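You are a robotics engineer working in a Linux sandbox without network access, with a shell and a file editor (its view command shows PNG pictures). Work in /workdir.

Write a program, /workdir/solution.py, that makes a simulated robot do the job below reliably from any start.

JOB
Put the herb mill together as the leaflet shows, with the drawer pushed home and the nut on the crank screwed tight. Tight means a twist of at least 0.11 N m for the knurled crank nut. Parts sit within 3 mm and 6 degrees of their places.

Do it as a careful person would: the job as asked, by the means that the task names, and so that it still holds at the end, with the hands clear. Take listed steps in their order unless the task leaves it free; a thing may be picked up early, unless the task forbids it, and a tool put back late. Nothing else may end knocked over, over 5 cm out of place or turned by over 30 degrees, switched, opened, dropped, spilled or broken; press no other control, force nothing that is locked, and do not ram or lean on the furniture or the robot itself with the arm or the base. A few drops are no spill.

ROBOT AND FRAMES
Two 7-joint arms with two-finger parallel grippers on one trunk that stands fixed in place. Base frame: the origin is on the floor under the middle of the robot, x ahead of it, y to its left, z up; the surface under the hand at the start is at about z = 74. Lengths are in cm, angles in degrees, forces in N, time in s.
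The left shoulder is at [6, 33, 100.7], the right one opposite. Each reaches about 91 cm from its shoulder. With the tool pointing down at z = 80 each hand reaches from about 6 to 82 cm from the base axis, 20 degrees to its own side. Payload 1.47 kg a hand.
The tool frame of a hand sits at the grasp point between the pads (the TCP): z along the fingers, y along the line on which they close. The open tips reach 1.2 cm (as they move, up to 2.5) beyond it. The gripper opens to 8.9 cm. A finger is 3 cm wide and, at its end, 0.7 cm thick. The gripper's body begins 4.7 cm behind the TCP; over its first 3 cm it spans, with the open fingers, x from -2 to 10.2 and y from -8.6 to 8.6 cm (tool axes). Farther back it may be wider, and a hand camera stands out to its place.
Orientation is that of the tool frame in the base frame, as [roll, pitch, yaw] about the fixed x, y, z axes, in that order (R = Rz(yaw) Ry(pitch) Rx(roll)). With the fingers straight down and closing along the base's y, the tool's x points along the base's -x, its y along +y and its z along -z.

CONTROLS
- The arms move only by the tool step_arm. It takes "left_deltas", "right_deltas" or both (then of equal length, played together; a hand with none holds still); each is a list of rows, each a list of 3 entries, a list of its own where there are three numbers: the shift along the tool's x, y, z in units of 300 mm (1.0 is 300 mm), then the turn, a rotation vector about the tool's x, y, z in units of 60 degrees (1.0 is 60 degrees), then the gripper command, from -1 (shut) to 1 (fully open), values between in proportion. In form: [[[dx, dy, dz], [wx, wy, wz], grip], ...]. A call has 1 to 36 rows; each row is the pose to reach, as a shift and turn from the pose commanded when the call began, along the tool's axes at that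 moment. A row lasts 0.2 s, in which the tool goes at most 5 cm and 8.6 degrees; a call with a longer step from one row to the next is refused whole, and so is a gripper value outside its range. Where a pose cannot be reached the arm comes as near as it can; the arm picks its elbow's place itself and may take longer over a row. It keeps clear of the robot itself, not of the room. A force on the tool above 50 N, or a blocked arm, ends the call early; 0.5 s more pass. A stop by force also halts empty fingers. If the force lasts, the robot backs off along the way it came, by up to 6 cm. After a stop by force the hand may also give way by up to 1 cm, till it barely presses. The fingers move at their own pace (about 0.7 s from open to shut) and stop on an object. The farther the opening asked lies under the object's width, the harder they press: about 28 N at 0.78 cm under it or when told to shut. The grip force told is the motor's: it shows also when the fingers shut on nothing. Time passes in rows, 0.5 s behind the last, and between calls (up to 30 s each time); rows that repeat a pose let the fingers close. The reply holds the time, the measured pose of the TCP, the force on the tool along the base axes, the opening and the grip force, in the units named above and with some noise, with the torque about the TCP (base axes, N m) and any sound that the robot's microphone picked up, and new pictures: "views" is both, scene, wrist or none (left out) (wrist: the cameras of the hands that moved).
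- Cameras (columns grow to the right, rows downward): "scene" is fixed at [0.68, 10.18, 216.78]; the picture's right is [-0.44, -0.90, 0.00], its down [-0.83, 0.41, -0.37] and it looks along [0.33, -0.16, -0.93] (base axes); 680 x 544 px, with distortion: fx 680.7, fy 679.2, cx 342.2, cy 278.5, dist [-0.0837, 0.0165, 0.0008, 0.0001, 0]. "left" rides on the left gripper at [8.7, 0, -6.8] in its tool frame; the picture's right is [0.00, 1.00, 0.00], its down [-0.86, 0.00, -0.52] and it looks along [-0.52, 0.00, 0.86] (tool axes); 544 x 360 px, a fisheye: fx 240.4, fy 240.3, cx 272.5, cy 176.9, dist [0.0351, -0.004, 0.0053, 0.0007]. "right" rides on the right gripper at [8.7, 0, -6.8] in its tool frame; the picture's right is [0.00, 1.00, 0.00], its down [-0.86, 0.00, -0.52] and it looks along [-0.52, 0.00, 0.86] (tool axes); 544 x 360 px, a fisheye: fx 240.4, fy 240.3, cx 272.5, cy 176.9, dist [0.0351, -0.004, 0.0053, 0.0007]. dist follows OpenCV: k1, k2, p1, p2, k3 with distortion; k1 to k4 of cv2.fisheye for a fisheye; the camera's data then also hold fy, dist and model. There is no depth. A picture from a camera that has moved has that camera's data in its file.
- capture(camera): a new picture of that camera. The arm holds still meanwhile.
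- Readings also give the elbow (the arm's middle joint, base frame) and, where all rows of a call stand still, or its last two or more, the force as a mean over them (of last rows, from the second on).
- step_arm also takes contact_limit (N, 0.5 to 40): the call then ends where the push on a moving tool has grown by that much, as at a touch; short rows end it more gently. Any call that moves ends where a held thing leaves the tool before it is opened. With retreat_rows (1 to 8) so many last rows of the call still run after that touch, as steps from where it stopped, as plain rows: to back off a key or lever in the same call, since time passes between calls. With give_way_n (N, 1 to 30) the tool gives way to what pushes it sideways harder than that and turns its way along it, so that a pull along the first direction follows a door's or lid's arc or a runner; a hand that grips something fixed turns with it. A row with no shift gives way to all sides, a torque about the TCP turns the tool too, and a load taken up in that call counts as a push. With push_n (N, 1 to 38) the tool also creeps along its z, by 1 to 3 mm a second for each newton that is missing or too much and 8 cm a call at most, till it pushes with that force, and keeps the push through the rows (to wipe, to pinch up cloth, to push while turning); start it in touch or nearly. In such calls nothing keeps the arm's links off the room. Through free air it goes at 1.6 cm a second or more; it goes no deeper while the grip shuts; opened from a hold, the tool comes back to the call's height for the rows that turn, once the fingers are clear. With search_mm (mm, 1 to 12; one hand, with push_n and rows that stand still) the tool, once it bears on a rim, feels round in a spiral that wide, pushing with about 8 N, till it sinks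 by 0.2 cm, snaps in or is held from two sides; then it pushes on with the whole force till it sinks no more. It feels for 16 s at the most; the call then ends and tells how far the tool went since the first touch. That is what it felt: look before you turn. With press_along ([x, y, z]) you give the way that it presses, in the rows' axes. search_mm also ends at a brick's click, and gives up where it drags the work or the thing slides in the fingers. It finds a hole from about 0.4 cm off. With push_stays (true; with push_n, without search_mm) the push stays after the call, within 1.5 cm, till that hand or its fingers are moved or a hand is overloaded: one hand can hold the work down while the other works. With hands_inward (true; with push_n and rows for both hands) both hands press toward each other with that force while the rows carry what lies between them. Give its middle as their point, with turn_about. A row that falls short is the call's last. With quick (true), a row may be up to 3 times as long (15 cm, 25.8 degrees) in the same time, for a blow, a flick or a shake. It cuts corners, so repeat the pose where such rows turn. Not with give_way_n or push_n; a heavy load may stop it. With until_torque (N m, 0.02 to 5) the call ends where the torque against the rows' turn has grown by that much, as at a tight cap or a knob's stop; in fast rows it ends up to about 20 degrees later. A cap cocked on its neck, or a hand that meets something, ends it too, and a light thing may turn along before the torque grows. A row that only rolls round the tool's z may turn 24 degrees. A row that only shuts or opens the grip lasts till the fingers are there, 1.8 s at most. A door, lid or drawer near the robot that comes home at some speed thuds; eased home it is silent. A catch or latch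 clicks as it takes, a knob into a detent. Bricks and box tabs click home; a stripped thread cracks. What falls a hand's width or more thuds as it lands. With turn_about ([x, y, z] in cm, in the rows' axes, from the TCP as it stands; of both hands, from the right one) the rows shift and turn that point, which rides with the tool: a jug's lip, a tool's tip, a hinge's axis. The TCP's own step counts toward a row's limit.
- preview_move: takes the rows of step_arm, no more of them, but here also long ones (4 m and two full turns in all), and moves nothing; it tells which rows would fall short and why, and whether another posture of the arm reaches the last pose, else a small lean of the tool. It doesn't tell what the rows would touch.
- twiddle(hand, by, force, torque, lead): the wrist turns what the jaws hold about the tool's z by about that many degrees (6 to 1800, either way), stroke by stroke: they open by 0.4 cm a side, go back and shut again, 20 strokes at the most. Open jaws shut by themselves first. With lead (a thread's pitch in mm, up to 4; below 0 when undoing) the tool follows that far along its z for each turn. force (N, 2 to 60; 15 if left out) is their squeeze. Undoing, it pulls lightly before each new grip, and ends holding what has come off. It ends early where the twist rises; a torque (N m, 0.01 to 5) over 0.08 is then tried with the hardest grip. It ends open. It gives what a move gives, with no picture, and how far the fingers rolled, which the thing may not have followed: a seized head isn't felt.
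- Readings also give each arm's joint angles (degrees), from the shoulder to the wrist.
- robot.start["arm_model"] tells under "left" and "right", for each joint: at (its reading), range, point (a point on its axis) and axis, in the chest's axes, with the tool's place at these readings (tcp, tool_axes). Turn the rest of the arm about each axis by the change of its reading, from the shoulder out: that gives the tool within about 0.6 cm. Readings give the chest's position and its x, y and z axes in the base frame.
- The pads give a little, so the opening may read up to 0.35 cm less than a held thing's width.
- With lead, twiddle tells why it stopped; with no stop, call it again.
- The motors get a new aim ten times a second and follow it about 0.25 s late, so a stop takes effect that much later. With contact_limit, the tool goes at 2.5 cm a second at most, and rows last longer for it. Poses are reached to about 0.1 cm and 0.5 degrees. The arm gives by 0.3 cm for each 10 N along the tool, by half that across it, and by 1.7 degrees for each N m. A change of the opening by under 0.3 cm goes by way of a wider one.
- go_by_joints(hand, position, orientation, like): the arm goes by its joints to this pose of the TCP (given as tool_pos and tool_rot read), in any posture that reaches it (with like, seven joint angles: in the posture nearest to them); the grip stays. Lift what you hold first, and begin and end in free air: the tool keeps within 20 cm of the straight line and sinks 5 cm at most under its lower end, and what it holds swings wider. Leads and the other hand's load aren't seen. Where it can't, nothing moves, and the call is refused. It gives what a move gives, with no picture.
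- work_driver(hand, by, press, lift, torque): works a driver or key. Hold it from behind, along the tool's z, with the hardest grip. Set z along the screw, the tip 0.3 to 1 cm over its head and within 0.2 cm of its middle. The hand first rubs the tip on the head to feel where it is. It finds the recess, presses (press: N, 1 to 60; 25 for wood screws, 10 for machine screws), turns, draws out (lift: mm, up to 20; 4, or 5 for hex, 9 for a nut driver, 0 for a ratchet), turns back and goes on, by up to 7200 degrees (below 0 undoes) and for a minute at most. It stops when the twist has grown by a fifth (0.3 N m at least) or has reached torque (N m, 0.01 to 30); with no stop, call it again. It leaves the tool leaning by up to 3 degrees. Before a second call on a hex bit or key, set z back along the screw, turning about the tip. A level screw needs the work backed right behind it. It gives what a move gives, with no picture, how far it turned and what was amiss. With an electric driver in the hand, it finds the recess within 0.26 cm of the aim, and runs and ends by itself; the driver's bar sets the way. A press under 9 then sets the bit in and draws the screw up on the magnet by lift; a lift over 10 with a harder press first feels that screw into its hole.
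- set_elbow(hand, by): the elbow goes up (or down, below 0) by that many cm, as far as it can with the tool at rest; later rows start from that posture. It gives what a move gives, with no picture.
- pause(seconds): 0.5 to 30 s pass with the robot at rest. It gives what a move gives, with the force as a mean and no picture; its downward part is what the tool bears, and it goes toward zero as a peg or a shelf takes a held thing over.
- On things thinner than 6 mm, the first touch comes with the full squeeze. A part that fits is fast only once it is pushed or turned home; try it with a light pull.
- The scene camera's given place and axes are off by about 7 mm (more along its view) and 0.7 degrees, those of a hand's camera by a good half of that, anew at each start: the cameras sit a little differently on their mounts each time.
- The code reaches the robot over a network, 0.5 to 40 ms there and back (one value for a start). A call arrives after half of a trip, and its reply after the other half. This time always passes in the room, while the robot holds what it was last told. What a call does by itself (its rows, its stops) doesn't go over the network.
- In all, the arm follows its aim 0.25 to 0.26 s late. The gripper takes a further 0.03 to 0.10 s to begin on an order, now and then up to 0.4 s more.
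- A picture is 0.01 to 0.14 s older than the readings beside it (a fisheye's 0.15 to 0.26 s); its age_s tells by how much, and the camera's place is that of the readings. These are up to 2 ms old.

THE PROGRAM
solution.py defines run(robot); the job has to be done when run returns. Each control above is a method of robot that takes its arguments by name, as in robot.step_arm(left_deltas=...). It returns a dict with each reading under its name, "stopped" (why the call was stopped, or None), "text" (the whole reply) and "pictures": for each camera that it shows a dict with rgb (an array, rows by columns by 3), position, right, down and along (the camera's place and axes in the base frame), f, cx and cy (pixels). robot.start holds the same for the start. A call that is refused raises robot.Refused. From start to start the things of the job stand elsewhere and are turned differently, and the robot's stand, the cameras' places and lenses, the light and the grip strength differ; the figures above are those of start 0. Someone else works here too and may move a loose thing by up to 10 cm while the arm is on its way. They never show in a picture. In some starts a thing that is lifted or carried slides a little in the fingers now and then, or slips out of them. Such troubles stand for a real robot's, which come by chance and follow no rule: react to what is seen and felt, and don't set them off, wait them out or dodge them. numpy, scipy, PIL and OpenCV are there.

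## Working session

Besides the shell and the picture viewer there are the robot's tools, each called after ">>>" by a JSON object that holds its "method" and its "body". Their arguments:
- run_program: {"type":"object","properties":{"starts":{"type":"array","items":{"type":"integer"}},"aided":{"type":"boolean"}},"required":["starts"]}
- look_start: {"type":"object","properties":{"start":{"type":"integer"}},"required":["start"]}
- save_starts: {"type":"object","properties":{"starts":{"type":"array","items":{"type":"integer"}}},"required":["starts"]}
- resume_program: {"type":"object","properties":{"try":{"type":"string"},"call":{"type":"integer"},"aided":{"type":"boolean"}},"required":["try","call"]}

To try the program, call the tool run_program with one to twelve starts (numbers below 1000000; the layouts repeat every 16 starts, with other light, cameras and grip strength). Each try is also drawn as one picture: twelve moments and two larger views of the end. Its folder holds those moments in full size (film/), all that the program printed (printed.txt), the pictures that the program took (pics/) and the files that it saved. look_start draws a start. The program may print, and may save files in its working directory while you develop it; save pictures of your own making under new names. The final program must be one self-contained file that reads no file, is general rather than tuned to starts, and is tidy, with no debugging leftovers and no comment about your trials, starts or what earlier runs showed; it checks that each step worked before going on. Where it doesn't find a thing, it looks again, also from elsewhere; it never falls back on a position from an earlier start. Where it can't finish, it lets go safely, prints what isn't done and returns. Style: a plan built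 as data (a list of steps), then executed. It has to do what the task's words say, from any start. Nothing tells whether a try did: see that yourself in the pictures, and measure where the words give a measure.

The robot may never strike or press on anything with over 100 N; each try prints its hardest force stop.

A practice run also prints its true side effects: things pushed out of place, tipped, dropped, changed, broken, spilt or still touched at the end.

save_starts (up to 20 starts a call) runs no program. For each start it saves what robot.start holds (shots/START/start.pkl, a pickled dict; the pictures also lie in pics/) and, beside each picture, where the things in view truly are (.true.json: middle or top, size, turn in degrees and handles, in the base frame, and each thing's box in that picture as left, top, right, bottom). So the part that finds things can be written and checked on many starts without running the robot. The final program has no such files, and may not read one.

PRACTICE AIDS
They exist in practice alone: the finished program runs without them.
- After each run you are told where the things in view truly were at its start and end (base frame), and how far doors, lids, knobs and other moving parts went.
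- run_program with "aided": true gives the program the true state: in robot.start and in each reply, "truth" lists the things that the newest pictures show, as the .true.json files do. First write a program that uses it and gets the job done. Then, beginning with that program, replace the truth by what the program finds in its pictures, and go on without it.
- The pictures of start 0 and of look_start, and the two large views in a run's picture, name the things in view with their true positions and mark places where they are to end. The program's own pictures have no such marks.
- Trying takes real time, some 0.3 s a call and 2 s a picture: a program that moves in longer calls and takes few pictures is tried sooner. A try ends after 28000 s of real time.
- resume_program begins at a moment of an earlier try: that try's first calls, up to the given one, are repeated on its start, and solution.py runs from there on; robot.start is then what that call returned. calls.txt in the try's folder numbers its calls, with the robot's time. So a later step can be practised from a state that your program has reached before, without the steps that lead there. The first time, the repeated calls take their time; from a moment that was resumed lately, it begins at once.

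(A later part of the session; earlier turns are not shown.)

```bash
cd /workdir && cat dev/harness.py dev/col1.py dev/off.py dev/t1.py dev/t2.py dev/t3.py dev/t4.py
```

```text
# ======== DEV HARNESS
import pickle as _pk, time as _tm, builtins as _bi, traceback as _tb
np.set_printoptions(precision=2, suppress=True, linewidth=200)
class Rec:
    def __init__(s, r):
        s.r = r; s.Refused = r.Refused; s.start = r.start; s.log = [('start', {}, r.start)]; s.truth = {}; s.t = 0; s.t0 = _tm.time(); s.note(r.start)
    def note(s, rep):
        for x in rep.get('truth') or []: s.truth[x['name']] = x
        s.t = rep.get('time', s.t)
    def __getattr__(s, n):
        def f(**k):
            rep = getattr(s.r, n)(**k); s.note(rep); s.log.append((n, k, rep)); return rep
        return f
    def save(s):
        _pk.dump(s.log, open('rec.pkl', 'wb'))
REC = None
def print(*a):
    with open('log.txt', 'a') as f: _bi.print(f"[{REC.t:5.0f}s {_tm.time()-REC.t0:4.0f}r #{len(REC.log)-1}]", *a, file=f)
TRUE = {BODY: 'herb mill body', DRAWER: 'powder drawer', RING: 'ring burr', SPINDLE: 'burr spindle', HOPPER: 'brass hopper', COVER: 'hopper cover', CRANK: 'mill crank', NUT: 'knurled crank nut'}
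def true_pose(name, truth=None):
    t = (truth or REC.truth).get(TRUE[name])
    if t is None: return None
    return standing(*t['centre'][:2], t['yaw'], t['foot_top_z'][0]) @ shift(x=-3.7 * (name == CRANK))
_run = run
def run(robot):
    global REC
    REC = Rec(robot)
    try: _run(REC)
    except Exception: print(_tb.format_exc()); raise
    finally: print('end'); REC.save()


MOUNT = np.array([[0, -0.8558, -0.5173, 8.68], [1, 0, 0, 0], [0, -0.5173, 0.8558, -6.76], [0, 0, 0, 1]])
def aimed(target, distance, R):
    eye = R @ MOUNT
    return shift(*target - distance * eye[:3, 2] - origin(eye)) @ R
def run(robot):
    A = Arms(robot)
    def both(goals):
        A.play({h: A.between(h, A.aim[h], g, 4.5, 8) + [g] for h, g in goals.items()})
    def shot(h, tag):
        robot.capture(camera=h); robot.log[-1][2]['tag'] = tag
        print(tag, h, origin(A.pose(h)), round(twist(h, A.pose(h))), round(stretch(h, A.pose(h)), 1), A.reading[h + '_joint angles'], 'reach' in A.reading['text'], A.reading['stopped'])
    def go(h, g, zs):
        a = A.aim[h]; a2 = shift(z=max(0, zs - a[2, 3])) @ a; g2 = shift(z=max(0, zs - g[2, 3])) @ g
        A.play({h: A.between(h, a, a2, 4.5, 8) + A.between(h, a2, g2, 4.5, 8) + A.between(h, g2, g, 4.5, 8) + [g]})
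    for x, y, d in ((45, 43, 36), (68, 43, 34), (68, 15, 34), (45, 15, 36)):
        both({h: aimed(np.array([x, y * SIDE[h], TABLE]), d, pointing(0, leaning(31, 0))) for h in HANDS})
        for h in HANDS: shot(h, 'survey')
    both(REST)
    for h in HANDS:
        B = true_pose(BODY); c = origin(B) + [0, 0, 6]; b = bearing(h, c)
        for tw, l0 in ((85, 10), (0, 45), (-85, 10)):
            for l in range(l0, 70, 5):
                g = aimed(c, 22, pointing(b + tw, leaning(l, b)))
                if reachable(h, g): break
            go(h, g, 0); shot(h, 'cal')
        names = [n for n in (DRAWER, RING, SPINDLE, HOPPER, COVER, CRANK, NUT) if true_pose(n) is not None and min(HANDS, key=lambda k: norm(origin(true_pose(n)) - SHOULDER[k])) == h]
        for n in names:
            P = true_pose(n); c = place(P, SHAPES[n].middle); b = bearing(h, c)
            for l in range(31, 70, 5):
                g = aimed(c + [0, 0, 3 * (n == SPINDLE)], 24, pointing(b, leaning(l, b)))
                if reachable(h, g): break
            A.grip[h] = 8.9
            go(h, g, 91); shot(h, 'inspect ' + n)
            P = true_pose(n); w, z, dy, per = {DRAWER: (8, 1.5, 90, 180), RING: (7, .9, 0, 180), SPINDLE: (4, 8.5, 0, 90), HOPPER: (8.4, 3.2, 0, 1), COVER: (5, 1.3, 0, 1), CRANK: (4.7, .15, 0, 90), NUT: (5, .6, 0, 1)}[n]
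            for l in range(0, 50, 5):
                R = pointing(b + wrap(yaw_of(P) + dy - b, per), leaning(l, b))
                g = shift(*origin(P) + [0, 0, z] - R[:3, 2] * 2.4 + [0, 0, 6]) @ R
                if reachable(h, g, 3): break
            A.grip[h] = w
            go(h, g, 0); shot(h, 'hover ' + n)
        go(h, REST[h], 95); print(A.reading[h + '_joint angles'])
import pickle,glob,sys,time,json,os
sys.path.insert(0,'/workdir/dev')
_src=''.join(open(f).read() for f in sorted(glob.glob('/workdir/src/[1-9]_*.py')))
exec(compile(_src,'/tmp/all.py','exec')); open('/tmp/all.py','w').write(_src)
from mont import mont
np.set_printoptions(precision=2, suppress=True, linewidth=200)
TRUE = {BODY: 'herb mill body', DRAWER: 'powder drawer', RING: 'ring burr', SPINDLE: 'burr spindle', HOPPER: 'brass hopper', COVER: 'hopper cover', CRANK: 'mill crank', NUT: 'knurled crank nut'}
PERIOD={BODY:360,DRAWER:360,RING:180,SPINDLE:90,HOPPER:1e-3,COVER:1e-3,CRANK:360,NUT:1e-3}
def true_pose(name,truth):
    t = truth.get(TRUE.get(name,name))
    if t is None: return None
    return standing(*t['centre'][:2], t['yaw'], t['foot_top_z'][0]) @ shift(x=-3.7 * (name == CRANK))
def pose_of(r,hand):
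    a,b,c=r[hand+'_tool_rot']; return shift(*r[hand+'_tool_pos'])@turn(z=c)@turn(y=b)@turn(x=a)
def load(d,only=None):
    L=pickle.load(open(d+'/rec.pkl','rb')); mounts={h:MOUNT.copy() for h in HANDS}; V=[]; truth={}
    for i,(n,k,r) in enumerate(L):
        for x in r.get('truth') or []: truth[x['name']]=x
        if 'left_tool_pos' in r: last=r
        if n=='capture' and (only is None or only(i,r)):
            h=k['camera']; v=View(r['pictures'][h],h,pose_of(last,h),last[h+'_grip_width'],mounts); v.tag=r.get('tag',''); v.truth=dict(truth); v.call=i; V.append(v)
    return V,mounts
def err(name,pose,truth):
    T=true_pose(name,truth); return np.r_[origin(pose)-origin(T),wrap(yaw_of(pose)-yaw_of(T),PERIOD[name]),tilt_of(pose)-truth[TRUE[name]]['tilt']]
def overlay(v,items,size=400,covers=(),full=False,gamma=.7):
    U=[];C=[]
    for shape,pose in items:
        p,g,gap,cl=v.match(shape,pose,2,covers); U.append(v.project(p)); C.append(cl*np.exp(-.5*(gap/.8)**2))
    u=np.vstack(U); c=np.concatenate(C); rgb=v.lens['rgb']
    if full or not len(u): im=cv2.resize(rgb,None,fx=size/544,fy=size/544,interpolation=cv2.INTER_CUBIC); q=(u+.5)*size/544-.5
    else:
        lo,hi=u.min(0),u.max(0); ctr=np.round((lo+hi)/2); r=int((hi-lo).max()/2+8); k=size/(2*r+1)
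        im=cv2.resize(cv2.getRectSubPix(rgb,(2*r+1,2*r+1),tuple(map(float,ctr))),(size,size),interpolation=cv2.INTER_CUBIC); q=(u-ctr+r+.5)*k-.5
    im=(255*(im/255.)**gamma).astype(np.uint8)
    for a,w in zip(q,c): cv2.circle(im,(int(round(a[0]*8)),int(round(a[1]*8))),9,(int(255*(1-w)),int(255*w),0),-1,cv2.LINE_AA,3)
    return im
COL=sorted(glob.glob('/workdir/runs/01[34]_start*'))
from off import *
out={}
for d in COL:
    V,M=load(d); t=time.time()
    S=[v for v in V if v.tag=='survey']; C=[v for v in V if v.tag=='cal']
    P=shift(.3,-.3)@true_pose(BODY,S[-1].truth)@turn(z=2)
    P,s1=fit(S,SHAPES[BODY],P,[1,1,0,0,0,5],(8,5,3),mount_slack=[.4]*3+[.4]*3)
    M1=dict(M)
    P,s2=fit(S+C,SHAPES[BODY],P,[1,1,0,0,0,5],(8,5,3,2,2),mount_slack=[.4]*3+[.4]*3)
    print(d[-7:],round(s1,2),round(s2,2),err(BODY,P,S[-1].truth)[[0,1,3]],*[np.r_[origin(inverse(MOUNT)@M[h]),turn_of(inverse(MOUNT)@M[h])] for h in HANDS],round(time.time()-t,1))
    out[d]=(dict(M),P)
pickle.dump(out,open('/tmp/cal.pkl','wb'))
V,M=load(COL[1]); M.update(out[COL[1]][0]); ims=[]
for v in V[8:14]+V[14:20:2]:
    im=(255*(v.lens['rgb']/255.)**.6).astype(np.uint8); e=cv2.Canny(((v.fingers>0)|~v.framed).astype(np.uint8)*255,50,100)>0; im[e]=(255,0,255); ims.append(im)
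mont(ims[2:8],3,'/tmp/a.png')
from off import *
cal=pickle.load(open('/tmp/cal.pkl','rb'))
ims=[]; ALL=np.ones(GRID,bool)
for d in COL:
    V,M=load(d,lambda i,r:r['tag']=='survey'); t=time.time(); T=V[-1].truth
    O=Overview(V); c=O.search_shape(SHAPES[BODY],[standing(0,0,y) for y in range(0,90,5)],ALL,3)
    print(d[-7:],'body',[(round(float(s),2),err(BODY,p,T)[:2].round(1).tolist(),round(wrap(err(BODY,p,T)[3],90))) for s,p in c],round(time.time()-t,1))
    M.update(cal[d][0]); B=cal[d][1]; t=time.time()
    O=Overview(V,[place(B,SHAPES[BODY].points)]); F=O.foreign()
    c=O.search_shape(SHAPES[BOARD],[standing(0,0,y) for y in range(0,180,3)],ALL,5)
    print('   boards',[(round(float(s),2),origin(p)[:2].round(1).tolist(),round(yaw_of(p))) for s,p in c],round(time.time()-t,1))
    for n,st in ((DRAWER,range(0,360,6)),(HOPPER,[0]),(COVER,[0]),(CRANK,range(0,360,6)),(RING,[0]),(NUT,[0]),(SPINDLE,[0])):
        t=time.time()
        c=O.search_shape(SHAPES[n],[standing(0,0,y,TABLE+z) for y in st for z in ((0,.8) if n!=SPINDLE else (1,))],ALL,8)
        e=[norm(err(n,p,T)[:2]) for s,p in c]; k=int(np.argmin(e))
        print('   ',n,'rank',k,'score %.2f'%c[k][0],'other %.2f'%c[0 if k else 1][0],err(n,c[k][1],T),round(time.time()-t,1))
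    E=np.hypot(*O.levels[6]); ims.append(cv2.resize(np.dstack([F*255,np.maximum(F*200,E*255),np.maximum(F*200,E*255)]).clip(0,255).astype(np.uint8)[::-1,::-1],None,fx=.7,fy=.7,interpolation=cv2.INTER_AREA))
mont(ims,4,'/tmp/a.png')
from off import *
cal=pickle.load(open('/tmp/cal.pkl','rb'))
LABEL=np.array([[[x,-5.47,z] for x in xs for z in (7.6,7.95,8.3)] for xs in ((-3.1,-2,-1,1,2,3.1),(-4.9,-4.6,-4.3,4.3,4.6,4.9))])
ims=[]
for d in COL:
    V,M=load(d,lambda i,r:r['tag'] in('survey','cal')); t=time.time(); S=V[:8]; T=S[-1].truth
    M.update(cal[d][0]); B=cal[d][1]; line=''
    for k in (0,2,1,3):
        P=B@turn(z=90*k); pts=place(P,LABEL); tot=0; W=0; best=(0,None)
        for v in V:
            sight=origin(v.eye)-pts.mean((0,1)); c=-(sight@P[:3,1])/norm(sight); w=max(c-.2,0)*v.shows(pts.reshape(-1,3)).all()/norm(sight)*30
            if w>0:
                col=v.colours(v.project(pts)).mean(1); y=(col[:,0]+col[:,1]-2*col[:,2])/(col.sum(1)+30); tot+=w*(y[0]-y[1]); W+=w
                if w>best[0]: best=(w,v)
        line+=f' | {tot/(W+1e-9):.2f} w{W:.2f}'
        if k in(0,2):
            X,Z=np.meshgrid(np.arange(-7,7,.07),np.arange(10,0,-.07))
            ims.append((255*(best[1].colours(best[1].project(place(P,np.dstack([X,X*0-5.4,Z])))).clip(0,255)/255)**.6).astype(np.uint8) if best[1] else np.zeros(X.shape+(3,),np.uint8))
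    print(d[-7:],line)
mont(ims,8,'/tmp/a.png')
from off import *
cal=pickle.load(open('/tmp/cal.pkl','rb'))
ALL=np.ones(GRID,bool); ALL[int((86-16)/CELL):]=0; ALL[:int((32-16)/CELL)]=0
for d in COL[int(sys.argv[1])::2]:
    V,M=load(d); t=time.time(); S=V[:8]; T=S[-1].truth
    M.update(cal[d][0]); B=cal[d][1]
    O=Overview(S,[place(B,SHAPES[BODY].points)]); known={BODY:B}
    print(d[-7:])
    for n,st in ((DRAWER,range(0,360,8)),(HOPPER,[0]),(COVER,[0]),(CRANK,range(0,360,8)),(RING,[0]),(SPINDLE,[0]),(NUT,[0])):
        t=time.time(); sh=SHAPES[n]
        c=O.search_shape(sh,[standing(0,0,y,TABLE+z) for y in st for z in ((0,.8) if n!=SPINDLE else (1,))],ALL,10)
        res=[]
        for s,p in c:
            sk=place(p,sh.skin(.4))
            if any(SHAPES[k].holds(place(inverse(q),sk),.1).mean()>.03 for k,q in known.items()): continue
            if len(res)==4: break
            mid=place(p,sh.middle)[None]; U=sorted([v for v in S if v.shows(mid)[0]],key=lambda v:norm(origin(v.eye)-mid[0]))[:4]
            if not U: continue
            q,sup=fit(U,sh,p,[.5,.5,.4,6,6,5],(4,3,2,2),covers=[(SHAPES[BODY],B)],pivot=shift(*mid[0]))
            res.append((sup,s,q))
        res.sort(key=lambda r:-r[0]); known[n]=res[0][2]
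        print('   ',f'{n:10s}',err(n,res[0][2],T),[(round(float(a),2),round(float(b),2)) for a,b,q in res],round(time.time()-t,1))
```

```bash
cd /workdir && cat dev/base1.py dev/exp8.py dev/exp7.py dev/lay.py dev/kin.py dev/t5.py dev/lg.sh; python3 dev/lay.py
```

```text
import numpy as np, cv2, pickle
from scipy.spatial.transform import Rotation as Rot
np.set_printoptions(precision=2,suppress=True,linewidth=170)
def rpy(r): return Rot.from_euler('xyz', r, degrees=True).as_matrix()
def Rz(a): return Rot.from_euler('z', a, degrees=True).as_matrix()
def Ry(a): return Rot.from_euler('y', a, degrees=True).as_matrix()
def Rx(a): return Rot.from_euler('x', a, degrees=True).as_matrix()
def wrap(a,m=360): return (a+m/2)%m-m/2
def uv(a): return np.array([np.cos(np.radians(a)),np.sin(np.radians(a)),0])
FLIP=np.diag([1.,-1,-1]); Z=np.array([0,0,1.])
def down(yaw,tilt=0): return Rz(yaw)@Ry(-tilt)@FLIP
SH={'left':np.array([6,33.]),'right':np.array([6,-33.])}
def azim(h,p): return np.degrees(np.arctan2(p[1]-SH[h][1],p[0]-SH[h][0]))
def split(R):
    z=R[:,2]; ax=np.cross(-Z,z); s=np.linalg.norm(ax); sw=ax/max(s,1e-9)*np.arctan2(s,-z[2])
    Q=Rot.from_rotvec(-sw).as_matrix()@R
    return sw,np.degrees(np.arctan2(Q[1,0],Q[0,0]))
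def join(sw,tw): return Rot.from_rotvec(sw).as_matrix()@Rz(tw)@FLIP
CAMP=np.array([8.7,0,-6.8]); CAMA=np.array([-0.5166,0,0.8562])
def G(w): return float(np.clip(w/8.9*2-1,-1,1))
import time
class Timed:
    def __init__(s,r): s.r=r; s.Refused=r.Refused; s.t=r.start['time']
    def __getattr__(s,n):
        def f(**k):
            t=time.time(); rep=getattr(s.r,n)(**k); t2=rep.get('time',s.t)
            with open('times.txt','a') as o: o.write(f"{n} real {time.time()-t:.2f} sim {t2-s.t:.2f} {[x for x in k if 'deltas' not in x]}\n")
            s.t=t2; return rep
        return f
class Bot:
    def __init__(s,robot):
        s.r=Timed(robot); s.last=robot.start; s.shots=[]
        s.grip={h:(G(s.last[h+'_grip_width']) if s.last[h+'_gripper_force']<5 else -1.) for h in SH}
        s.truth={}
        s.note(robot.start)
        s.cmd={h:s.pose(h) for h in ('left','right')}
    def note(s,rep):
        if 'left_tool_pos' in rep: s.last=rep
        for x in rep.get('truth') or []: s.truth[x['name']]=x
        return rep
    def pose(s,h): return np.array(s.last[h+'_tool_pos']),rpy(s.last[h+'_tool_rot'])
    def twist_now(s,h):
        j7=s.last[h+'_joint angles'][6]; p,R=s.cmd[h]; g=azim(h,p)+(-j7 if h=='right' else j7)*SIGN
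        return g+wrap(split(R)[1]-g)
    def rows(s,h,way,step=4.5,turn=8.0):
        p,R=s.cmd[h]; out=[]; sw=split(R)[0]; tw=s.twist_now(h)
        for q,Q,g in way:
            sw2,tw2=split(Q); a=azim(h,q); near=tw+wrap(tw2-tw); tw2=near if abs(near-a)<170 else a+wrap(tw2-a)
            ang=np.degrees(np.linalg.norm(sw2-sw)); ang=np.hypot(ang,abs(tw2-tw)+0.3*ang)
            n=max(1,int(np.ceil(max(np.linalg.norm(q-p)/step,ang/turn))))
            for i in range(1,n+1):
                t=i/n; out.append((p+(q-p)*t,join(sw+(sw2-sw)*t,tw+(tw2-tw)*t),g))
            p,sw,tw=q,sw2,tw2
        return out
    def play(s,h,pts,**kw):
        for k in range(0,len(pts),36):
            p0,R0=s.cmd[h]
            rows=[[list(map(float,R0.T@(p-p0)/30)),list(map(float,np.degrees(Rot.from_matrix(R0.T@R).as_rotvec())/60)),float(g)] for p,R,g in pts[k:k+36]]
            rep=s.note(s.r.step_arm(**{h+'_deltas':rows},**kw))
            p,R,g=pts[k:k+36][-1]; s.grip[h]=g
            mp,mR=s.pose(h)
            if rep['stopped'] or 'out of reach' in rep['text'] or 'push_n' in kw or 'give_way_n' in kw:
                s.cmd[h]=(mp,mR)
                if 'out of reach' in rep['text']: print('   !!',s.extra(rep))
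                if rep['stopped']: break
            else: s.cmd[h]=(p,R)
        return rep
    def extra(s,rep): return [l for l in rep['text'].split('\n') if not l.startswith(('left_','right_','chest','time','pictures')) and 'joints allow' not in l and 'so far' not in l]
    def move(s,h,p=None,R=None,w=None,step=4.5,turn=8.0,hold=0,**kw):
        p=s.cmd[h][0] if p is None else np.array(p,float); R=s.cmd[h][1] if R is None else R; g=s.grip[h] if w is None else G(w)
        pts=s.rows(h,[(p,R,g)],step,turn); pts+=[pts[-1]]*hold
        return s.play(h,pts,**kw)
    def by(s,h,d,**kw): return s.move(h,s.cmd[h][0]+d,**kw)
    def travel(s,h,p,R,w=None,zs=98,hold=1):
        c,C=s.cmd[h]; p=np.array(p,float); g=s.grip[h] if w is None else G(w)
        way=[(np.array([c[0],c[1],max(c[2],zs)]),C,s.grip[h]),(np.array([p[0],p[1],max(p[2],zs)]),R,g),(p,R,g)]
        pts=s.rows(h,way); return s.play(h,pts+[pts[-1]]*hold)
    def settle(s,h,p=None,R=None):
        p=s.cmd[h][0] if p is None else np.array(p,float); R=s.cmd[h][1] if R is None else R
        for i in range(3):
            mp,mR=s.pose(h)
            if np.linalg.norm(mp-p)<0.03 and np.degrees(Rot.from_matrix(mR.T@R).magnitude())<0.25: break
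            if i: s.cmd[h]=(mp,mR)
            s.move(h,p,R,hold=2)
    def say(s,h,tag=''):
        L=s.last; p,R=s.pose(h)
        print(f"{tag}: t={L['time']} p={p} e={p-s.cmd[h][0]} rot={L[h+'_tool_rot']} F={L[h+'_ft_force']} T={L[h+'_ft_torque']} w={L[h+'_grip_width']} gf={L[h+'_gripper_force']}",[x.split('; the commanded')[0] for x in s.extra(L)])
    def shot(s,cam,tag=''):
        rep=s.r.capture(camera=cam); s.note(rep)
        pic=dict(rep['pictures'][cam]); pic['tag']=tag; pic['cam']=cam
        if cam!='scene': pic['tool']=s.pose(cam); pic['width']=s.last[cam+'_grip_width']
        pic['truth']=dict(s.truth)
        s.shots.append(pic); return pic
    def aim(s,h,target,dist,yaw,tilt=0):
        R=down(yaw,tilt); cam=np.array(target)-dist*(R@CAMA)
        return cam-R@CAMP,R
    def tr(s,*names):
        for n in names:
            t=s.truth[n]; print('   truth',n,t['centre'],t['yaw'],t['tilt'],t['foot_top_z'])
    def save(s,name='shots.pkl'): pickle.dump(s.shots,open(name,'wb'))
SIGN=1
def tip(w): return float(np.interp(w,[0.35,1.46,3,4.5,6,7.46,8.89],[2.48,2.54,2.5,2.35,2.1,1.74,1.24]))
import builtins
def print(*a):
    with open('log.txt','a') as f: builtins.print(*a,file=f)
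BODY,DRAWER,RING,SPINDLE,HOPPER,COVER,CRANK,NUT='herb mill body','powder drawer','ring burr','burr spindle','brass hopper','hopper cover','mill crank','knurled crank nut'
def run(robot):
    b=Bot(robot); T=b.truth; print('wall',time.strftime('%H:%M:%S'))
    V=VAR[min(VAR,key=lambda k:abs(k+.4-robot.start['left_tool_pos'][0]))]; print('variant',V)
    PARK={'left':([28,38,104],down(-40)),'right':([28,-38,104],down(40))}
    for h in SH: b.move(h,*PARK[h])
    b.shot('scene','parked')
    C=np.array(T[BODY]['centre']); C[2]=74; Y=T[BODY]['yaw']; RB=Rz(Y)
    def foot(n): t=T[n]; return np.array([*t['centre'][:2],t['foot_top_z'][0]]),Rz(t['yaw'])
    def pick(h,n,local,dyaw,w,tilt=0,zs=92,fixed=None):
        for k in range(3):
            o,R=foot(n); yaw=T[n]['yaw']+dyaw if fixed is None else fixed; Q=down(yaw,tilt); p=o+R@np.array(local)-Q[:,2]*tip(w-2.5)
            b.travel(h,p+[0,0,5],Q,w=w,zs=zs if k==0 else 0); b.shot(h,n+' hover')
            if np.linalg.norm(foot(n)[0]-o)<.3: break
        b.move(h,p+[0,0,.4],step=1.5,hold=1); b.move(h,p)
        b.move(h,w=0); b.say(h,'shut '+n); mp,mR=b.pose(h); b.shot(h,n+' gripped')
        v=mR.T@(o-mp); v[1]=-(mR.T@R@np.array(local))[1]
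        return -R.T@mR@v,R.T@mR
    def check(h,n): b.shot(h,n+' placed'); b.tr(n,BODY); b.save()
    def fine(h,p,Q,lever,ax=Z):
        for i in range(6):
            b.move(h,p,Q); mp,mR=b.pose(h); e=mp+mR@lever-p-Q@lever; e-=ax*(e@ax)
            if np.linalg.norm(e)<.05: break
            b.cmd[h]=(b.cmd[h][0]+e*.5,b.cmd[h][1])
        print('   fine',i,e)
    def put(h,n,g,o,R,up,zs,tol=.3,way=False):
        p=o+R@g[0]; Q=R@g[1]; lever=Q.T@(o-p)
        b.travel(h,p+[0,0,up+1.5],Q,zs=zs); b.shot(h,n+' over'); b.tr(n)
        z=up
        for d in [(0,0),(0,0),(.1,0),(-.1,0),(0,.1),(0,-.1),(.15,.15),(-.15,-.15),(.15,-.15),(-.15,.15)]:
            q=p+[d[0],d[1],0]; fine(h,q+[0,0,z],Q,lever)
            b.move(h,q-[0,0,.6],step=0.25,contact_limit=3,**({'give_way_n':1} if way else {})); e=b.pose(h)[0]-p; b.say(h,'down'); print('   left to go',e)
            if e[2]<tol: break
            z=e[2]+.3; b.by(h,[0,0,.4])
        b.shot(h,n+' down'); b.tr(n)
        return e[2]<tol
    def free(h,n,w,up): b.move(h,w=w); b.by(h,[0,0,up]); check(h,n)
    h='left'
    g=pick(h,DRAWER,[0,-1.2,1.5],-90,8)
    Q=RB@down(-90); at=lambda x,y,z:C+RB@(np.array([x,y-5.2-6.1,2.26+z])+[0,g[0][1],g[0][2]])
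    b.travel(h,at(0,-1.5,0),Q,zs=91); b.shot(h,'drawer before'); b.tr(DRAWER)
    for d in ((0,0),(-.1,0),(.1,0),(0,.1),(0,-.1),(-.1,-.1),(.1,-.1),(0,.2),(0,-.2)):
        fine(h,at(d[0],-.3,d[1]),Q,np.array([-7.3,0,2]),RB[:,1])
        b.move(h,at(d[0],.9,d[1]),step=0.3,contact_limit=4); e=RB.T@(b.pose(h)[0]-at(0,0,0)); print('   at',d,e)
        if e[1]>.4: break
    if e[1]>.4:
        for i in range(3):
            kw=[dict(give_way_n=1.5,contact_limit=10),dict(give_way_n=1.5),dict(give_way_n=3,contact_limit=12),dict(contact_limit=12)][V]
            b.by(h,RB@[0,5.1-e[1],0],step=.3,**kw); b.say(h,'deep'); e=RB.T@(b.pose(h)[0]-at(0,0,0)); print('   at',e)
            if e[1]>4.6: break
        b.shot(h,'drawer deep'); b.tr(DRAWER,BODY)
        b.move(h,w=7); b.by(h,[0,0,5]); b.shot(h,'drawer free'); b.tr(DRAWER)
        y=-17.4+e[1]
        if V%2: p=C+RB@[0,y-2.2,3.4+2.5]; b.move(h,p+[0,0,5],w=0); b.move(h,p,step=1.5); goal=-8.3-1.47
        else: p=C+RB@[0,y-.4,3.4+2.5]; b.move(h,p+[0,0,5],w=3.5); b.move(h,p,step=1.5); b.move(h,w=0); b.say(h,'knob'); goal=-8.3-.4
        for i in range(2):
            b.move(h,C+RB@[0,goal+.8,5.9],step=0.3,contact_limit=8,**({'give_way_n':1.5} if V<2 else {})); b.say(h,'home'); print(RB.T@(b.pose(h)[0]-C),goal)
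        b.shot(h,'home'); b.tr(DRAWER)
        if V%2: b.by(h,RB@[0,-1,0])
        else: b.move(h,w=3.5)
        b.by(h,[0,0,10]); check(h,DRAWER)
    else:
        b.move(h,at(0,-6,0)); b.by(h,[0,0,-2.2]); b.move(h,w=8); b.by(h,[0,0,10])
    g=pick(h,RING,[0,0,0.9],0,7)
    put(h,RING,g,C+[0,0,9],Rz(Y+180*(abs(wrap(Y-azim(h,C)))>90)),1.,93,.2,V==1); free(h,RING,6,4)
    g=pick(h,SPINDLE,[0,0,8.5],90,4,zs=96)
    put(h,SPINDLE,g,C+[0,0,7],Rz(Y),2.6,101,way=V==1); free(h,SPINDLE,3.5,6)
    g=pick(h,HOPPER,[0,0,3.2],0,8.4,zs=101,fixed=-25)
    put(h,HOPPER,g,C+[0,0,10.2],Rz(T[HOPPER]['yaw']),1.3,102,way=V==1); free(h,HOPPER,7.5,8)
    b.travel(h,*PARK[h],zs=102); h='right'
    g=pick(h,COVER,[0,0,1.3],0,5,fixed=20)
    put(h,COVER,g,C+[0,0,15.2],Rz(T[COVER]['yaw']),3.9,100,way=V==1); free(h,COVER,4,8)
    g=pick(h,CRANK,[-3.7,0,0.15],180,4.7,zs=102)
    o=np.array([*T[SPINDLE]['centre'][:2],74+17.75]); R=Rz(Y+wrap(T[SPINDLE]['yaw']-Y,90)); print('spindle',o,T[SPINDLE]['yaw'],Y)
    if not put(h,CRANK,g,o+R@[3.7,0,0],R,2.4,100,way=V==1): return
    if V==2: b.move(h,push_n=15,hold=8); b.say(h,'push crank')
    free(h,CRANK,3.5,6)
    g=pick(h,NUT,[0,0,0.55],0,5,tilt=15,zs=102,fixed=azim(h,T[NUT]['centre']))
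    b.travel(h,np.array([40,-14,74.2])+Rz(T[NUT]['yaw'])@g[0],b.cmd[h][1],zs=82); b.by(h,[0,0,-.5],step=.2,contact_limit=3); b.move(h,w=5); b.by(h,[0,0,5]); b.shot(h,'staged'); b.tr(NUT)
    g=pick(h,NUT,[0,0,0.6],0,5,zs=0,fixed=100)
    o=np.array([*T[SPINDLE]['centre'][:2],74+18.6]); p=o+Rz(T[NUT]['yaw'])@g[0]+[.2*(V==3),0,0]; Q=b.cmd[h][1]
    b.travel(h,p+[0,0,2.5],Q,zs=101); fine(h,p+[0,0,1.7],Q,np.array([0,0,2.5])); b.shot(h,'nut over'); b.tr(NUT,SPINDLE)
    b.move(h,p,step=.2,contact_limit=3); b.say(h,'down'); print('left',b.pose(h)[0]-p); b.shot(h,'nut down'); b.tr(NUT,CRANK,SPINDLE); b.save()
    def block():
        R=down(105,-70); p=C+uv(105)*5.5+[0,0,19.6]-R[:,2]*2.5
        b.move('left',p+uv(105)*12+[0,0,2],R,w=0); b.say('left','block near'); b.move('left',p,step=1,contact_limit=4); b.say('left','block'); print(b.last['left_joint angles'],b.last['left_elbow']); b.shot('left','block')
    def state(tag): b.say(h,tag); print('   left F',b.last['left_ft_force'],'j7',b.last['right_joint angles'][6]); b.shot(h,tag); b.tr(NUT,CRANK)
    if V in(1,2,3): block()
    if V!=1:
        for i in range(2): b.move(h,R=Rz(-85)@b.cmd[h][1],push_n=3); state('roll')
        c=b.cmd[h][0]; b.by(h,[0,0,.4],step=.1,contact_limit=2); state('pull'); b.move(h,c)
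    if V==2:
        for i in range(25):
            b.move(h,w=3.7); b.move(h,R=down(15),turn=23); b.move(h,R=down(100),turn=23); b.move(h,w=0)
            for a in (15,-70):
                rep=b.move(h,b.cmd[h][0]-[0,0,.025],down(a),turn=23,until_torque=.1)
                if rep['stopped']: break
            b.say(h,'stroke')
            if i%3==0 or rep['stopped']: state('stroke')
            if rep['stopped']: break
    for i in range(5):
        rep=b.note(b.r.twiddle(hand=h,by=720 if i==0 else 1800,force=15,torque=0.15,lead=1.0 if V==3 else 1.25)); state('twiddle')
        if 'nothing' in rep['text'] or 'twist' in str(rep['stopped']) or (V==0 and i==1): 
            if V==0 and i==1: block(); continue
            break
    b.cmd[h]=b.pose(h); b.move(h,w=5); b.by(h,[0,0,6]); b.shot('left','side'); b.by('left',uv(105)*8); b.shot('left','side'); b.shot(h,'end'); b.tr(NUT,CRANK,SPINDLE,COVER,HOPPER,RING,DRAWER)
    b.save(); print('wall',time.strftime('%H:%M:%S'))
def run(robot):
    b=Bot(robot) if robot.start.get('time',0)<100 and 'left_tool_pos' in robot.start else None
    print('wall',time.strftime('%H:%M:%S'))
    if b: survey(b)
    else: nut(robot)
    print('wall',time.strftime('%H:%M:%S'))
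def survey(b):
    T=b.truth
    PARK={'left':([28,38,104],down(-40)),'right':([28,-38,104],down(40))}
    for h in SH: b.move(h,*PARK[h])
    b.shot('scene','parked')
    for h,sg in (('left',1),('right',-1)):
        for y in (38,12):
            p,R=b.aim(h,[54,sg*y,74],38,0,31); b.move(h,p,R,hold=1); b.shot(h,'survey')
        b.move(h,*PARK[h])
    b.save()
    C=np.array(T[BODY]['centre']); C[2]=74; Y=T[BODY]['yaw']; RB=Rz(Y)
    if C[0]>65:
        h='right' if C[1]<5 else 'left'; a0=azim(h,C)*.5; a=a0+wrap(Y-a0,45); corner=abs(wrap(a-Y,90))>20; tl=24; R=down(a,tl); w=6
        d=(7.7-w/2 if corner else 5.45); print('push',h,a,corner)
        p=C+uv(a)*(d+.7)+[0,0,9]-R@[-1.47,0,0.0]
        b.travel(h,p+[0,0,6],R,w=w,zs=96); b.say(h,'over'); b.shot(h,'over edge'); b.tr(BODY)
        b.move(h,p,step=.5,contact_limit=4); b.say(h,'down')
        for i in range(2):
            b.by(h,-uv(a0)*3.5,step=.6); b.say(h,'drag'); b.shot(h,'drag'); b.tr(BODY)
        b.by(h,uv(a0)*1.5); b.say(h,'back'); b.by(h,[0,0,6]); b.shot(h,'dragged'); b.tr(BODY); b.save()
    elif C[0]>57.5:
        h='left' if C[1]>-1.5 else 'right'; P=np.array([50,0,100.]); R=down(azim(h,P)+30)
        if C[1]<-3: R=down(azim(h,P),15)
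        rng=np.random.default_rng(int(C[1]*10)+500)
        def rec(tag):
            mp,mR=b.pose(h); print(tag,b.cmd[h][0]-P,'err',mp-b.cmd[h][0],np.degrees(Rot.from_matrix(mR@b.cmd[h][1].T).as_rotvec()),b.last[h+'_joint angles'])
        for k in range(3):
            b.move(h,P+[*rng.uniform(-8,8,2),3],R); b.move(h,P+[0,0,3]); b.move(h,P); rec('arrive')
            b.note(b.r.pause(seconds=1)); rec('pause')
            for i in range(5): b.by(h,[0,0,-.4],step=.3,**({'contact_limit':4} if k==1 else {})); rec('down')
            for i in range(8): b.by(h,[[.05,0,0],[0,.05,0],[.05,.05,-.1]][k]); rec('side')
            for i in range(8): b.by(h,[[-.05,0,0],[0,-.05,0],[-.05,-.05,-.1]][k]); rec('back')
def nut(robot):
    rep=robot.pause(seconds=.5); robot.start=rep
    b=Bot(robot); T=b.truth; h='right'; b.shot('scene'); b.shot(h)
    C=np.array([42.6,10.3,74]); Y=-112; RB=Rz(Y)
    def foot(n): t=T[n]; return np.array([*t['centre'][:2],t['foot_top_z'][0]]),Rz(t['yaw'])
    def pick(h,n,local,dyaw,w,tilt=0,zs=92,fixed=None):
        for k in range(3):
            o,R=foot(n); yaw=T[n]['yaw']+dyaw if fixed is None else fixed; Q=down(yaw,tilt); p=o+R@np.array(local)-Q[:,2]*tip(w-2.5)
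            b.travel(h,p+[0,0,5],Q,w=w,zs=zs if k==0 else 0); b.shot(h,n+' hover')
            if np.linalg.norm(foot(n)[0]-o)<.3: break
        b.move(h,p,step=1.5,hold=1); b.settle(h)
        b.move(h,w=0); b.say(h,'shut '+n); mp,mR=b.pose(h)
        v=mR.T@(o-mp); v[1]=-(mR.T@R@np.array(local))[1]
        return -R.T@mR@v,R.T@mR
    b.move(h,push_n=15,hold=10); b.say(h,'push crank'); b.move(h,w=3.5); b.by(h,[0,0,6]); b.shot(h,'crank'); b.tr(CRANK,SPINDLE)
    g=pick(h,NUT,[0,0,0.55],0,5,tilt=15,zs=102,fixed=azim(h,T[NUT]['centre']))
    b.travel(h,np.array([40,-14,74.2])+Rz(T[NUT]['yaw'])@g[0],b.cmd[h][1],zs=82); b.by(h,[0,0,-.5],step=.2,contact_limit=3); b.move(h,w=5); b.by(h,[0,0,5]); b.shot(h,'staged'); b.tr(NUT)
    h='left'; R=RB@down(90)
    p=C+RB@[0,-16.7,3.4+2.5]; b.travel(h,p,RB@down(-90),w=.3,zs=92); b.say(h,'behind knob')
    for i in range(3):
        b.move(h,C+RB@[0,-8.5,5.9],step=0.4,contact_limit=7); b.say(h,'home'); print(RB.T@(b.pose(h)[0]-C)); b.shot(h,'home'); b.tr(DRAWER,BODY)
    b.by(h,RB@[0,-1.5,0]); b.travel(h,[32,36,104],down(-60),zs=100)
    h='right'
    g=pick(h,NUT,[0,0,0.5],0,5,zs=0,fixed=100)
    o=np.array([*T[SPINDLE]['centre'][:2],74+18.6]); p=o+Rz(T[NUT]['yaw'])@g[0]
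    b.travel(h,p+[0,0,2],b.cmd[h][1],zs=101); b.settle(h); b.shot(h,'nut over'); b.tr(NUT,SPINDLE)
    b.move(h,p,step=.2,contact_limit=3); b.say(h,'down'); print('left',b.pose(h)[0]-p); b.shot(h,'nut down'); b.tr(NUT,CRANK,SPINDLE); b.save()
    for i in range(3):
        b.move(h,R=Rz(-60)@b.cmd[h][1],push_n=3); b.say(h,'roll'); b.shot(h,'roll'); b.tr(NUT,CRANK,SPINDLE)
    for i in range(3):
        rep=b.note(b.r.twiddle(hand=h,by=360 if i<2 else 1080,force=15,torque=0.15,lead=1.25)); b.say(h,'twiddle'); b.shot(h,'tw'); b.tr(NUT,CRANK,SPINDLE)
    b.cmd[h]=b.pose(h); b.by(h,[0,0,6],w=8); b.shot(h,'end'); b.tr(NUT,CRANK,SPINDLE,COVER,HOPPER,RING,DRAWER)
    b.save()
import json,glob,pickle,numpy as np
SH={'left':np.array([6,33.]),'right':np.array([6,-33.])}
def layout(s):
    T={}
    for f in glob.glob(f'/workdir/shots/{s}/pics/*.true.json'):
        for t in json.load(open(f))['things']: T[t['name']]=t
    return T
if __name__=='__main__':
  for s in range(16):
    T=layout(s); out=f'{s:2d} '
    for n,k in (('herb mill body','B'),('powder drawer','D'),('ring burr','R'),('burr spindle','S'),('brass hopper','H'),('hopper cover','C'),('mill crank','K'),('knurled crank nut','N')):
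        t=T.get(n)
        if not t: out+=f'{k}:?  '; continue
        c=np.array(t['centre'][:2]); out+=f"{k}({c[0]:.0f},{c[1]:.0f},{t['yaw']:.0f}{'/t%d'%t['tilt'] if t['tilt'] else ''}|L{np.linalg.norm(c-SH['left']):.0f} R{np.linalg.norm(c-SH['right']):.0f}) "
    print(out)
import numpy as np
from scipy.spatial.transform import Rotation as Rot
class Kin:
    def __init__(s,m,chest=(0,0,100.7)):
        s.at=np.array(m['at']); s.rng=np.array(m['range']); s.pt=np.array(m['point'])+chest
        s.ax=np.array(m['axis']); s.ax/=np.linalg.norm(s.ax,axis=1,keepdims=True)
        s.tcp=np.array(m['tcp'])+chest; s.R=np.array(m['tool_axes']).T
    def fk(s,q):
        R=np.eye(3); t=np.zeros(3); P=[];A=[]
        for i in range(7):
            P.append(R@s.pt[i]+t); A.append(R@s.ax[i])
            Q=Rot.from_rotvec(s.ax[i]*np.radians(q[i]-s.at[i])).as_matrix()
            t=R@(s.pt[i]-Q@s.pt[i])+t; R=R@Q
        return R@s.tcp+t,R@s.R,np.array(P),np.array(A)
from off import *
from collections import defaultdict
cal=pickle.load(open('/tmp/cal.pkl','rb'))
acc=defaultdict(lambda:defaultdict(list)); E=defaultdict(list); ims=defaultdict(list)
names=sys.argv[1].split(',')
for d in COL:
    V,M=load(d,lambda i,r:r['tag'].split(' ',1)[-1] in names or r['tag']=='cal'); M.update(cal[d][0]); B=cal[d][1]
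    for n in names:
        U=[v for v in V if v.tag.endswith(n) or (n==BODY and v.tag=='cal')]; sh=SHAPES[n]
        if len(U)<2: continue
        T=U[-1].truth; P=true_pose(n,T)
        if T[TRUE[n]]['tilt'] or norm(origin(true_pose(n,U[0].truth))-origin(P))>.3: continue
        cov=[] if n==BODY else [(SHAPES[BODY],B)]
        Q,s=fit(U,sh,P,[.5,.5,.5,5,5,5],(4,3,2,2),covers=cov); Q1,s1=fit(U[1:],sh,P,[.5,.5,.5,5,5,5],(4,3,2,2),covers=cov)
        P,s0=fit(U,sh,P,[.5,.5,0,0,0,5],(4,3,2,2),covers=cov)
        E[n].append(np.r_[origin(Q)-origin(P),tilt_of(Q),s,origin(Q1)-origin(P),tilt_of(Q1),s1,err(n,P,T)[[0,1,3]]])
        ims[n].append(overlay(U[len(ims[n])%2],[(sh,P)],330,cov))
        for v in U:
            p,g,gap,cl=v.match(sh,P,2.5,cov); L=place(inverse(P),p); g=g@P[:3,:3]
            for l,gg,ga,c in zip(L,g,gap,cl):
                i=norm(sh.points-l).argmin()
                if norm(sh.points[i]-l)>1e-4: continue
                t=sh.along[i]
                if np.abs(t).max()<.99999:
                    ctr=np.array([7.35,0,0]) if n==CRANK else np.zeros(3)
                    if n==DRAWER: r=l-[0,l[1],2.15]; key=('o',round(norm(r),2),round(l[1],2)); a,b=r/norm(r),np.array([0,1,0])
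                    else: r=(l-ctr)*[1,1,0]; key=('o',round(norm(r),2),round(l[2],2)); a,b=r/norm(r),UP
                else:
                    ax=int(np.abs(t).argmax()); o=[k for k in range(3) if k!=ax]; mir=[n!=CRANK,n!=DRAWER,False]; sg=np.where(mir,np.sign(l),1)
                    key=('xyz'[ax],*[round(l[k]*sg[k],2) for k in o]); a,b=[np.eye(3)[k]*sg[k] for k in o]
                    if n in(BODY,SPINDLE): key=('h' if ax<2 else 'z',)+key[1:]
                acc[n][key].append((gg@a,gg@b,ga,c))
for n in names:
    e=np.array(E[n]); print(n,len(e),'two views dx dy dz tilt sup | one view | vs truth\n  mean',e.mean(0),'\n  std ',e.std(0))
    for k,a in sorted(acc[n].items()):
        a=np.array(a); x=np.zeros(2)
        if len(a)<40: continue
        for _ in range(8):
            w=a[:,3]**2/(1+((a[:,2]-a[:,:2]@x)/.6)**2); x=np.linalg.solve(a[:,:2].T@(a[:,:2]*w[:,None])+np.eye(2)*len(a)*.5,a[:,:2].T@(w*a[:,2]))
        print('   ',k[0],float(k[1]),float(k[2]),'n',len(a),'->',np.array(k[1:])+x,'clar %.2f'%a[:,3].mean(),'sup %.2f %.2f'%tuple(np.mean(a[:,3]*np.exp(-.5*((a[:,2]-a[:,:2]@y)/.8)**2)) for y in (0*x,x)))
mont([i for n in names for i in ims[n][:5]],5,sys.argv[2])
sed -E "s/the force on the tool changed by as much as was asked/F/; s/ e=\[[^]]*\]//; s/stopped in row/row/; s/ \((left|right) hand\)//; s/ gf=[0-9.]+//; s/ rot=\[-?1[78][0-9.]+, / rot=[/" $1
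 0 B(58,-2,71|L63 R61) D(62,30,-90|L56 R84) R(37,8,-85|L39 R51) S(67,14,-90|L64 R77) H(57,-16,-14|L71 R54) C(46,-18,97|L65 R42) K(40,-39,28|L80 R35) N(57,-33,138|L83 R51) 
 1 B(70,-1,-131|L72 R71) D(65,31,-89|L59 R87) R(76,27,-9/t16|L71 R93) S(70,16,-89|L66 R80) H(54,-15,-85|L68 R51) C(78,-32,82|L97 R72) K(77,-21,91|L89 R72) N(72,-45,132|L103 R67) 
 2 B(60,0,82|L64 R64) D(53,38,-84|L47 R85) R(70,20,121|L66 R84) S(59,23,-84|L54 R77) H(63,-32,-40|L86 R57) C(69,-15,143|L79 R66) K(48,6,95|L50 R57) N(37,-31,-117|L71 R31) 
 3 B(58,-1,-86|L63 R61) D(68,31,-72|L62 R89) R(44,8,-7|L45 R56) S(68,20,-102|L63 R81) H(46,-4,35|L54 R49) C(53,-39,-113|L86 R48) K(73,3,97|L73 R76) N(51,-14,-33|L65 R49) 
 4 B(59,-4,-68|L64 R60) D(72,2,-180|L73 R75) R(43,-13,-1|L59 R42) S(68,21,-65|L63 R82) H(65,-19,62|L79 R61) C(43,-28,77|L71 R37) K(39,-49,32|L89 R37) N(66,-48,-65|L101 R62) 
 5 B(61,15,-101|L58 R73) D(70,51,-93|L66 R105) R(74,9,103|L73 R80) S(73,35,-93|L67 R96) H(68,-15,-77|L79 R65) C(72,0,-5|L73 R74) K(44,-1,-5|L51 R50) N(71,-29,-85|L90 R65) 
 6 B(54,-3,51|L60 R56) D(59,34,-92|L53 R85) R(71,22,-69/t17|L66 R85) S(64,18,-92|L59 R77) H(68,5,71|L68 R73) C(63,-29,179|L84 R57) K(44,-30,-47|L73 R38) N(62,-37,74|L90 R56) 
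 7 B(73,17,-11|L69 R84) D(66,54,164|L63 R105) R(54,16,104|L51 R69) S(66,37,-107|L60 R92) H(67,-19,-33|L80 R63) C(79,4,15|L78 R81) K(61,-1,-107|L65 R64) N(73,-10,174|L80 R71) 
 8 B(43,10,-112|L43 R57) D(64,50,-88|L60 R101) R(60,18,-35|L56 R74) S(69,34,-88|L63 R92) H(66,6,-76|L66 R71) C(57,-26,-46|L78 R51) K(41,-10,-119|L56 R42) N(74,-7,-76|L79 R73) 
 9 B(66,-7,-58|L72 R65) D(58,32,-152|L52 R83) R(48,-6,21|L57 R50) S(64,18,-75|L60 R77) H(46,-52,-20|L94 R44) C(67,-39,-98|L94 R61) K(61,-24,140|L79 R56) N(43,-27,20|L70 R38) 
10 B(58,16,-4|L55 R72) D(61,49,148|L57 R98) R(60,34,-68|L54 R87) S(68,34,-88|L62 R91) H(62,3,2|L64 R66) C(66,-8,25|L72 R65) K(47,-34,157|L79 R41) N(36,-19,-151|L60 R33) 
11 B(67,-8,-110|L74 R66) D(56,31,-135|L51 R82) R(49,9,0/t18|L49 R60) S(63,17,-82|L59 R76) H(40,-22,-85|L64 R36) C(63,-38,-6|L91 R57) K(36,-31,7|L71 R30) N(56,-37,-126|L86 R50) 
12 B(45,-0,-58|L51 R51) D(61,34,-155|L55 R87) R(75,13,1|L72 R83) S(63,18,-90|L59 R77) H(41,-16,-106|L60 R39) C(67,-51,-153|L104 R63) K(65,-20,167|L79 R60) N(74,-40,-44|L100 R69) 
13 B(71,14,-151|L68 R80) D(65,54,-105|L63 R105) R(64,33,-42/t7|L58 R88) S(74,38,-88|L68 R98) H(82,-18,-78|L91 R78) C(67,-18,-152|L80 R63) K(52,13,23|L50 R65) N(52,-9,-27|L63 R52) 
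14 B(71,15,68|L67 R81) D(51,19,10|L47 R69) R(80,29,-150|L74 R97) S(69,33,-90|L63 R91) H(60,-12,-50|L70 R58) C(77,-23,166/t6|L90 R71) K(55,6,-24|L56 R63) N(57,-25,-148|L77 R51) 
15 B(55,20,-165|L51 R72) D(60,54,70|L58 R102) R(69,15,-72|L65 R79) S(61,40,-100|L56 R92) H(40,-20,153|L63 R36) C(67,-24,-12|L84 R62) K(58,-19,-36|L73 R53) N(60,6,-132|L61 R67) 
```

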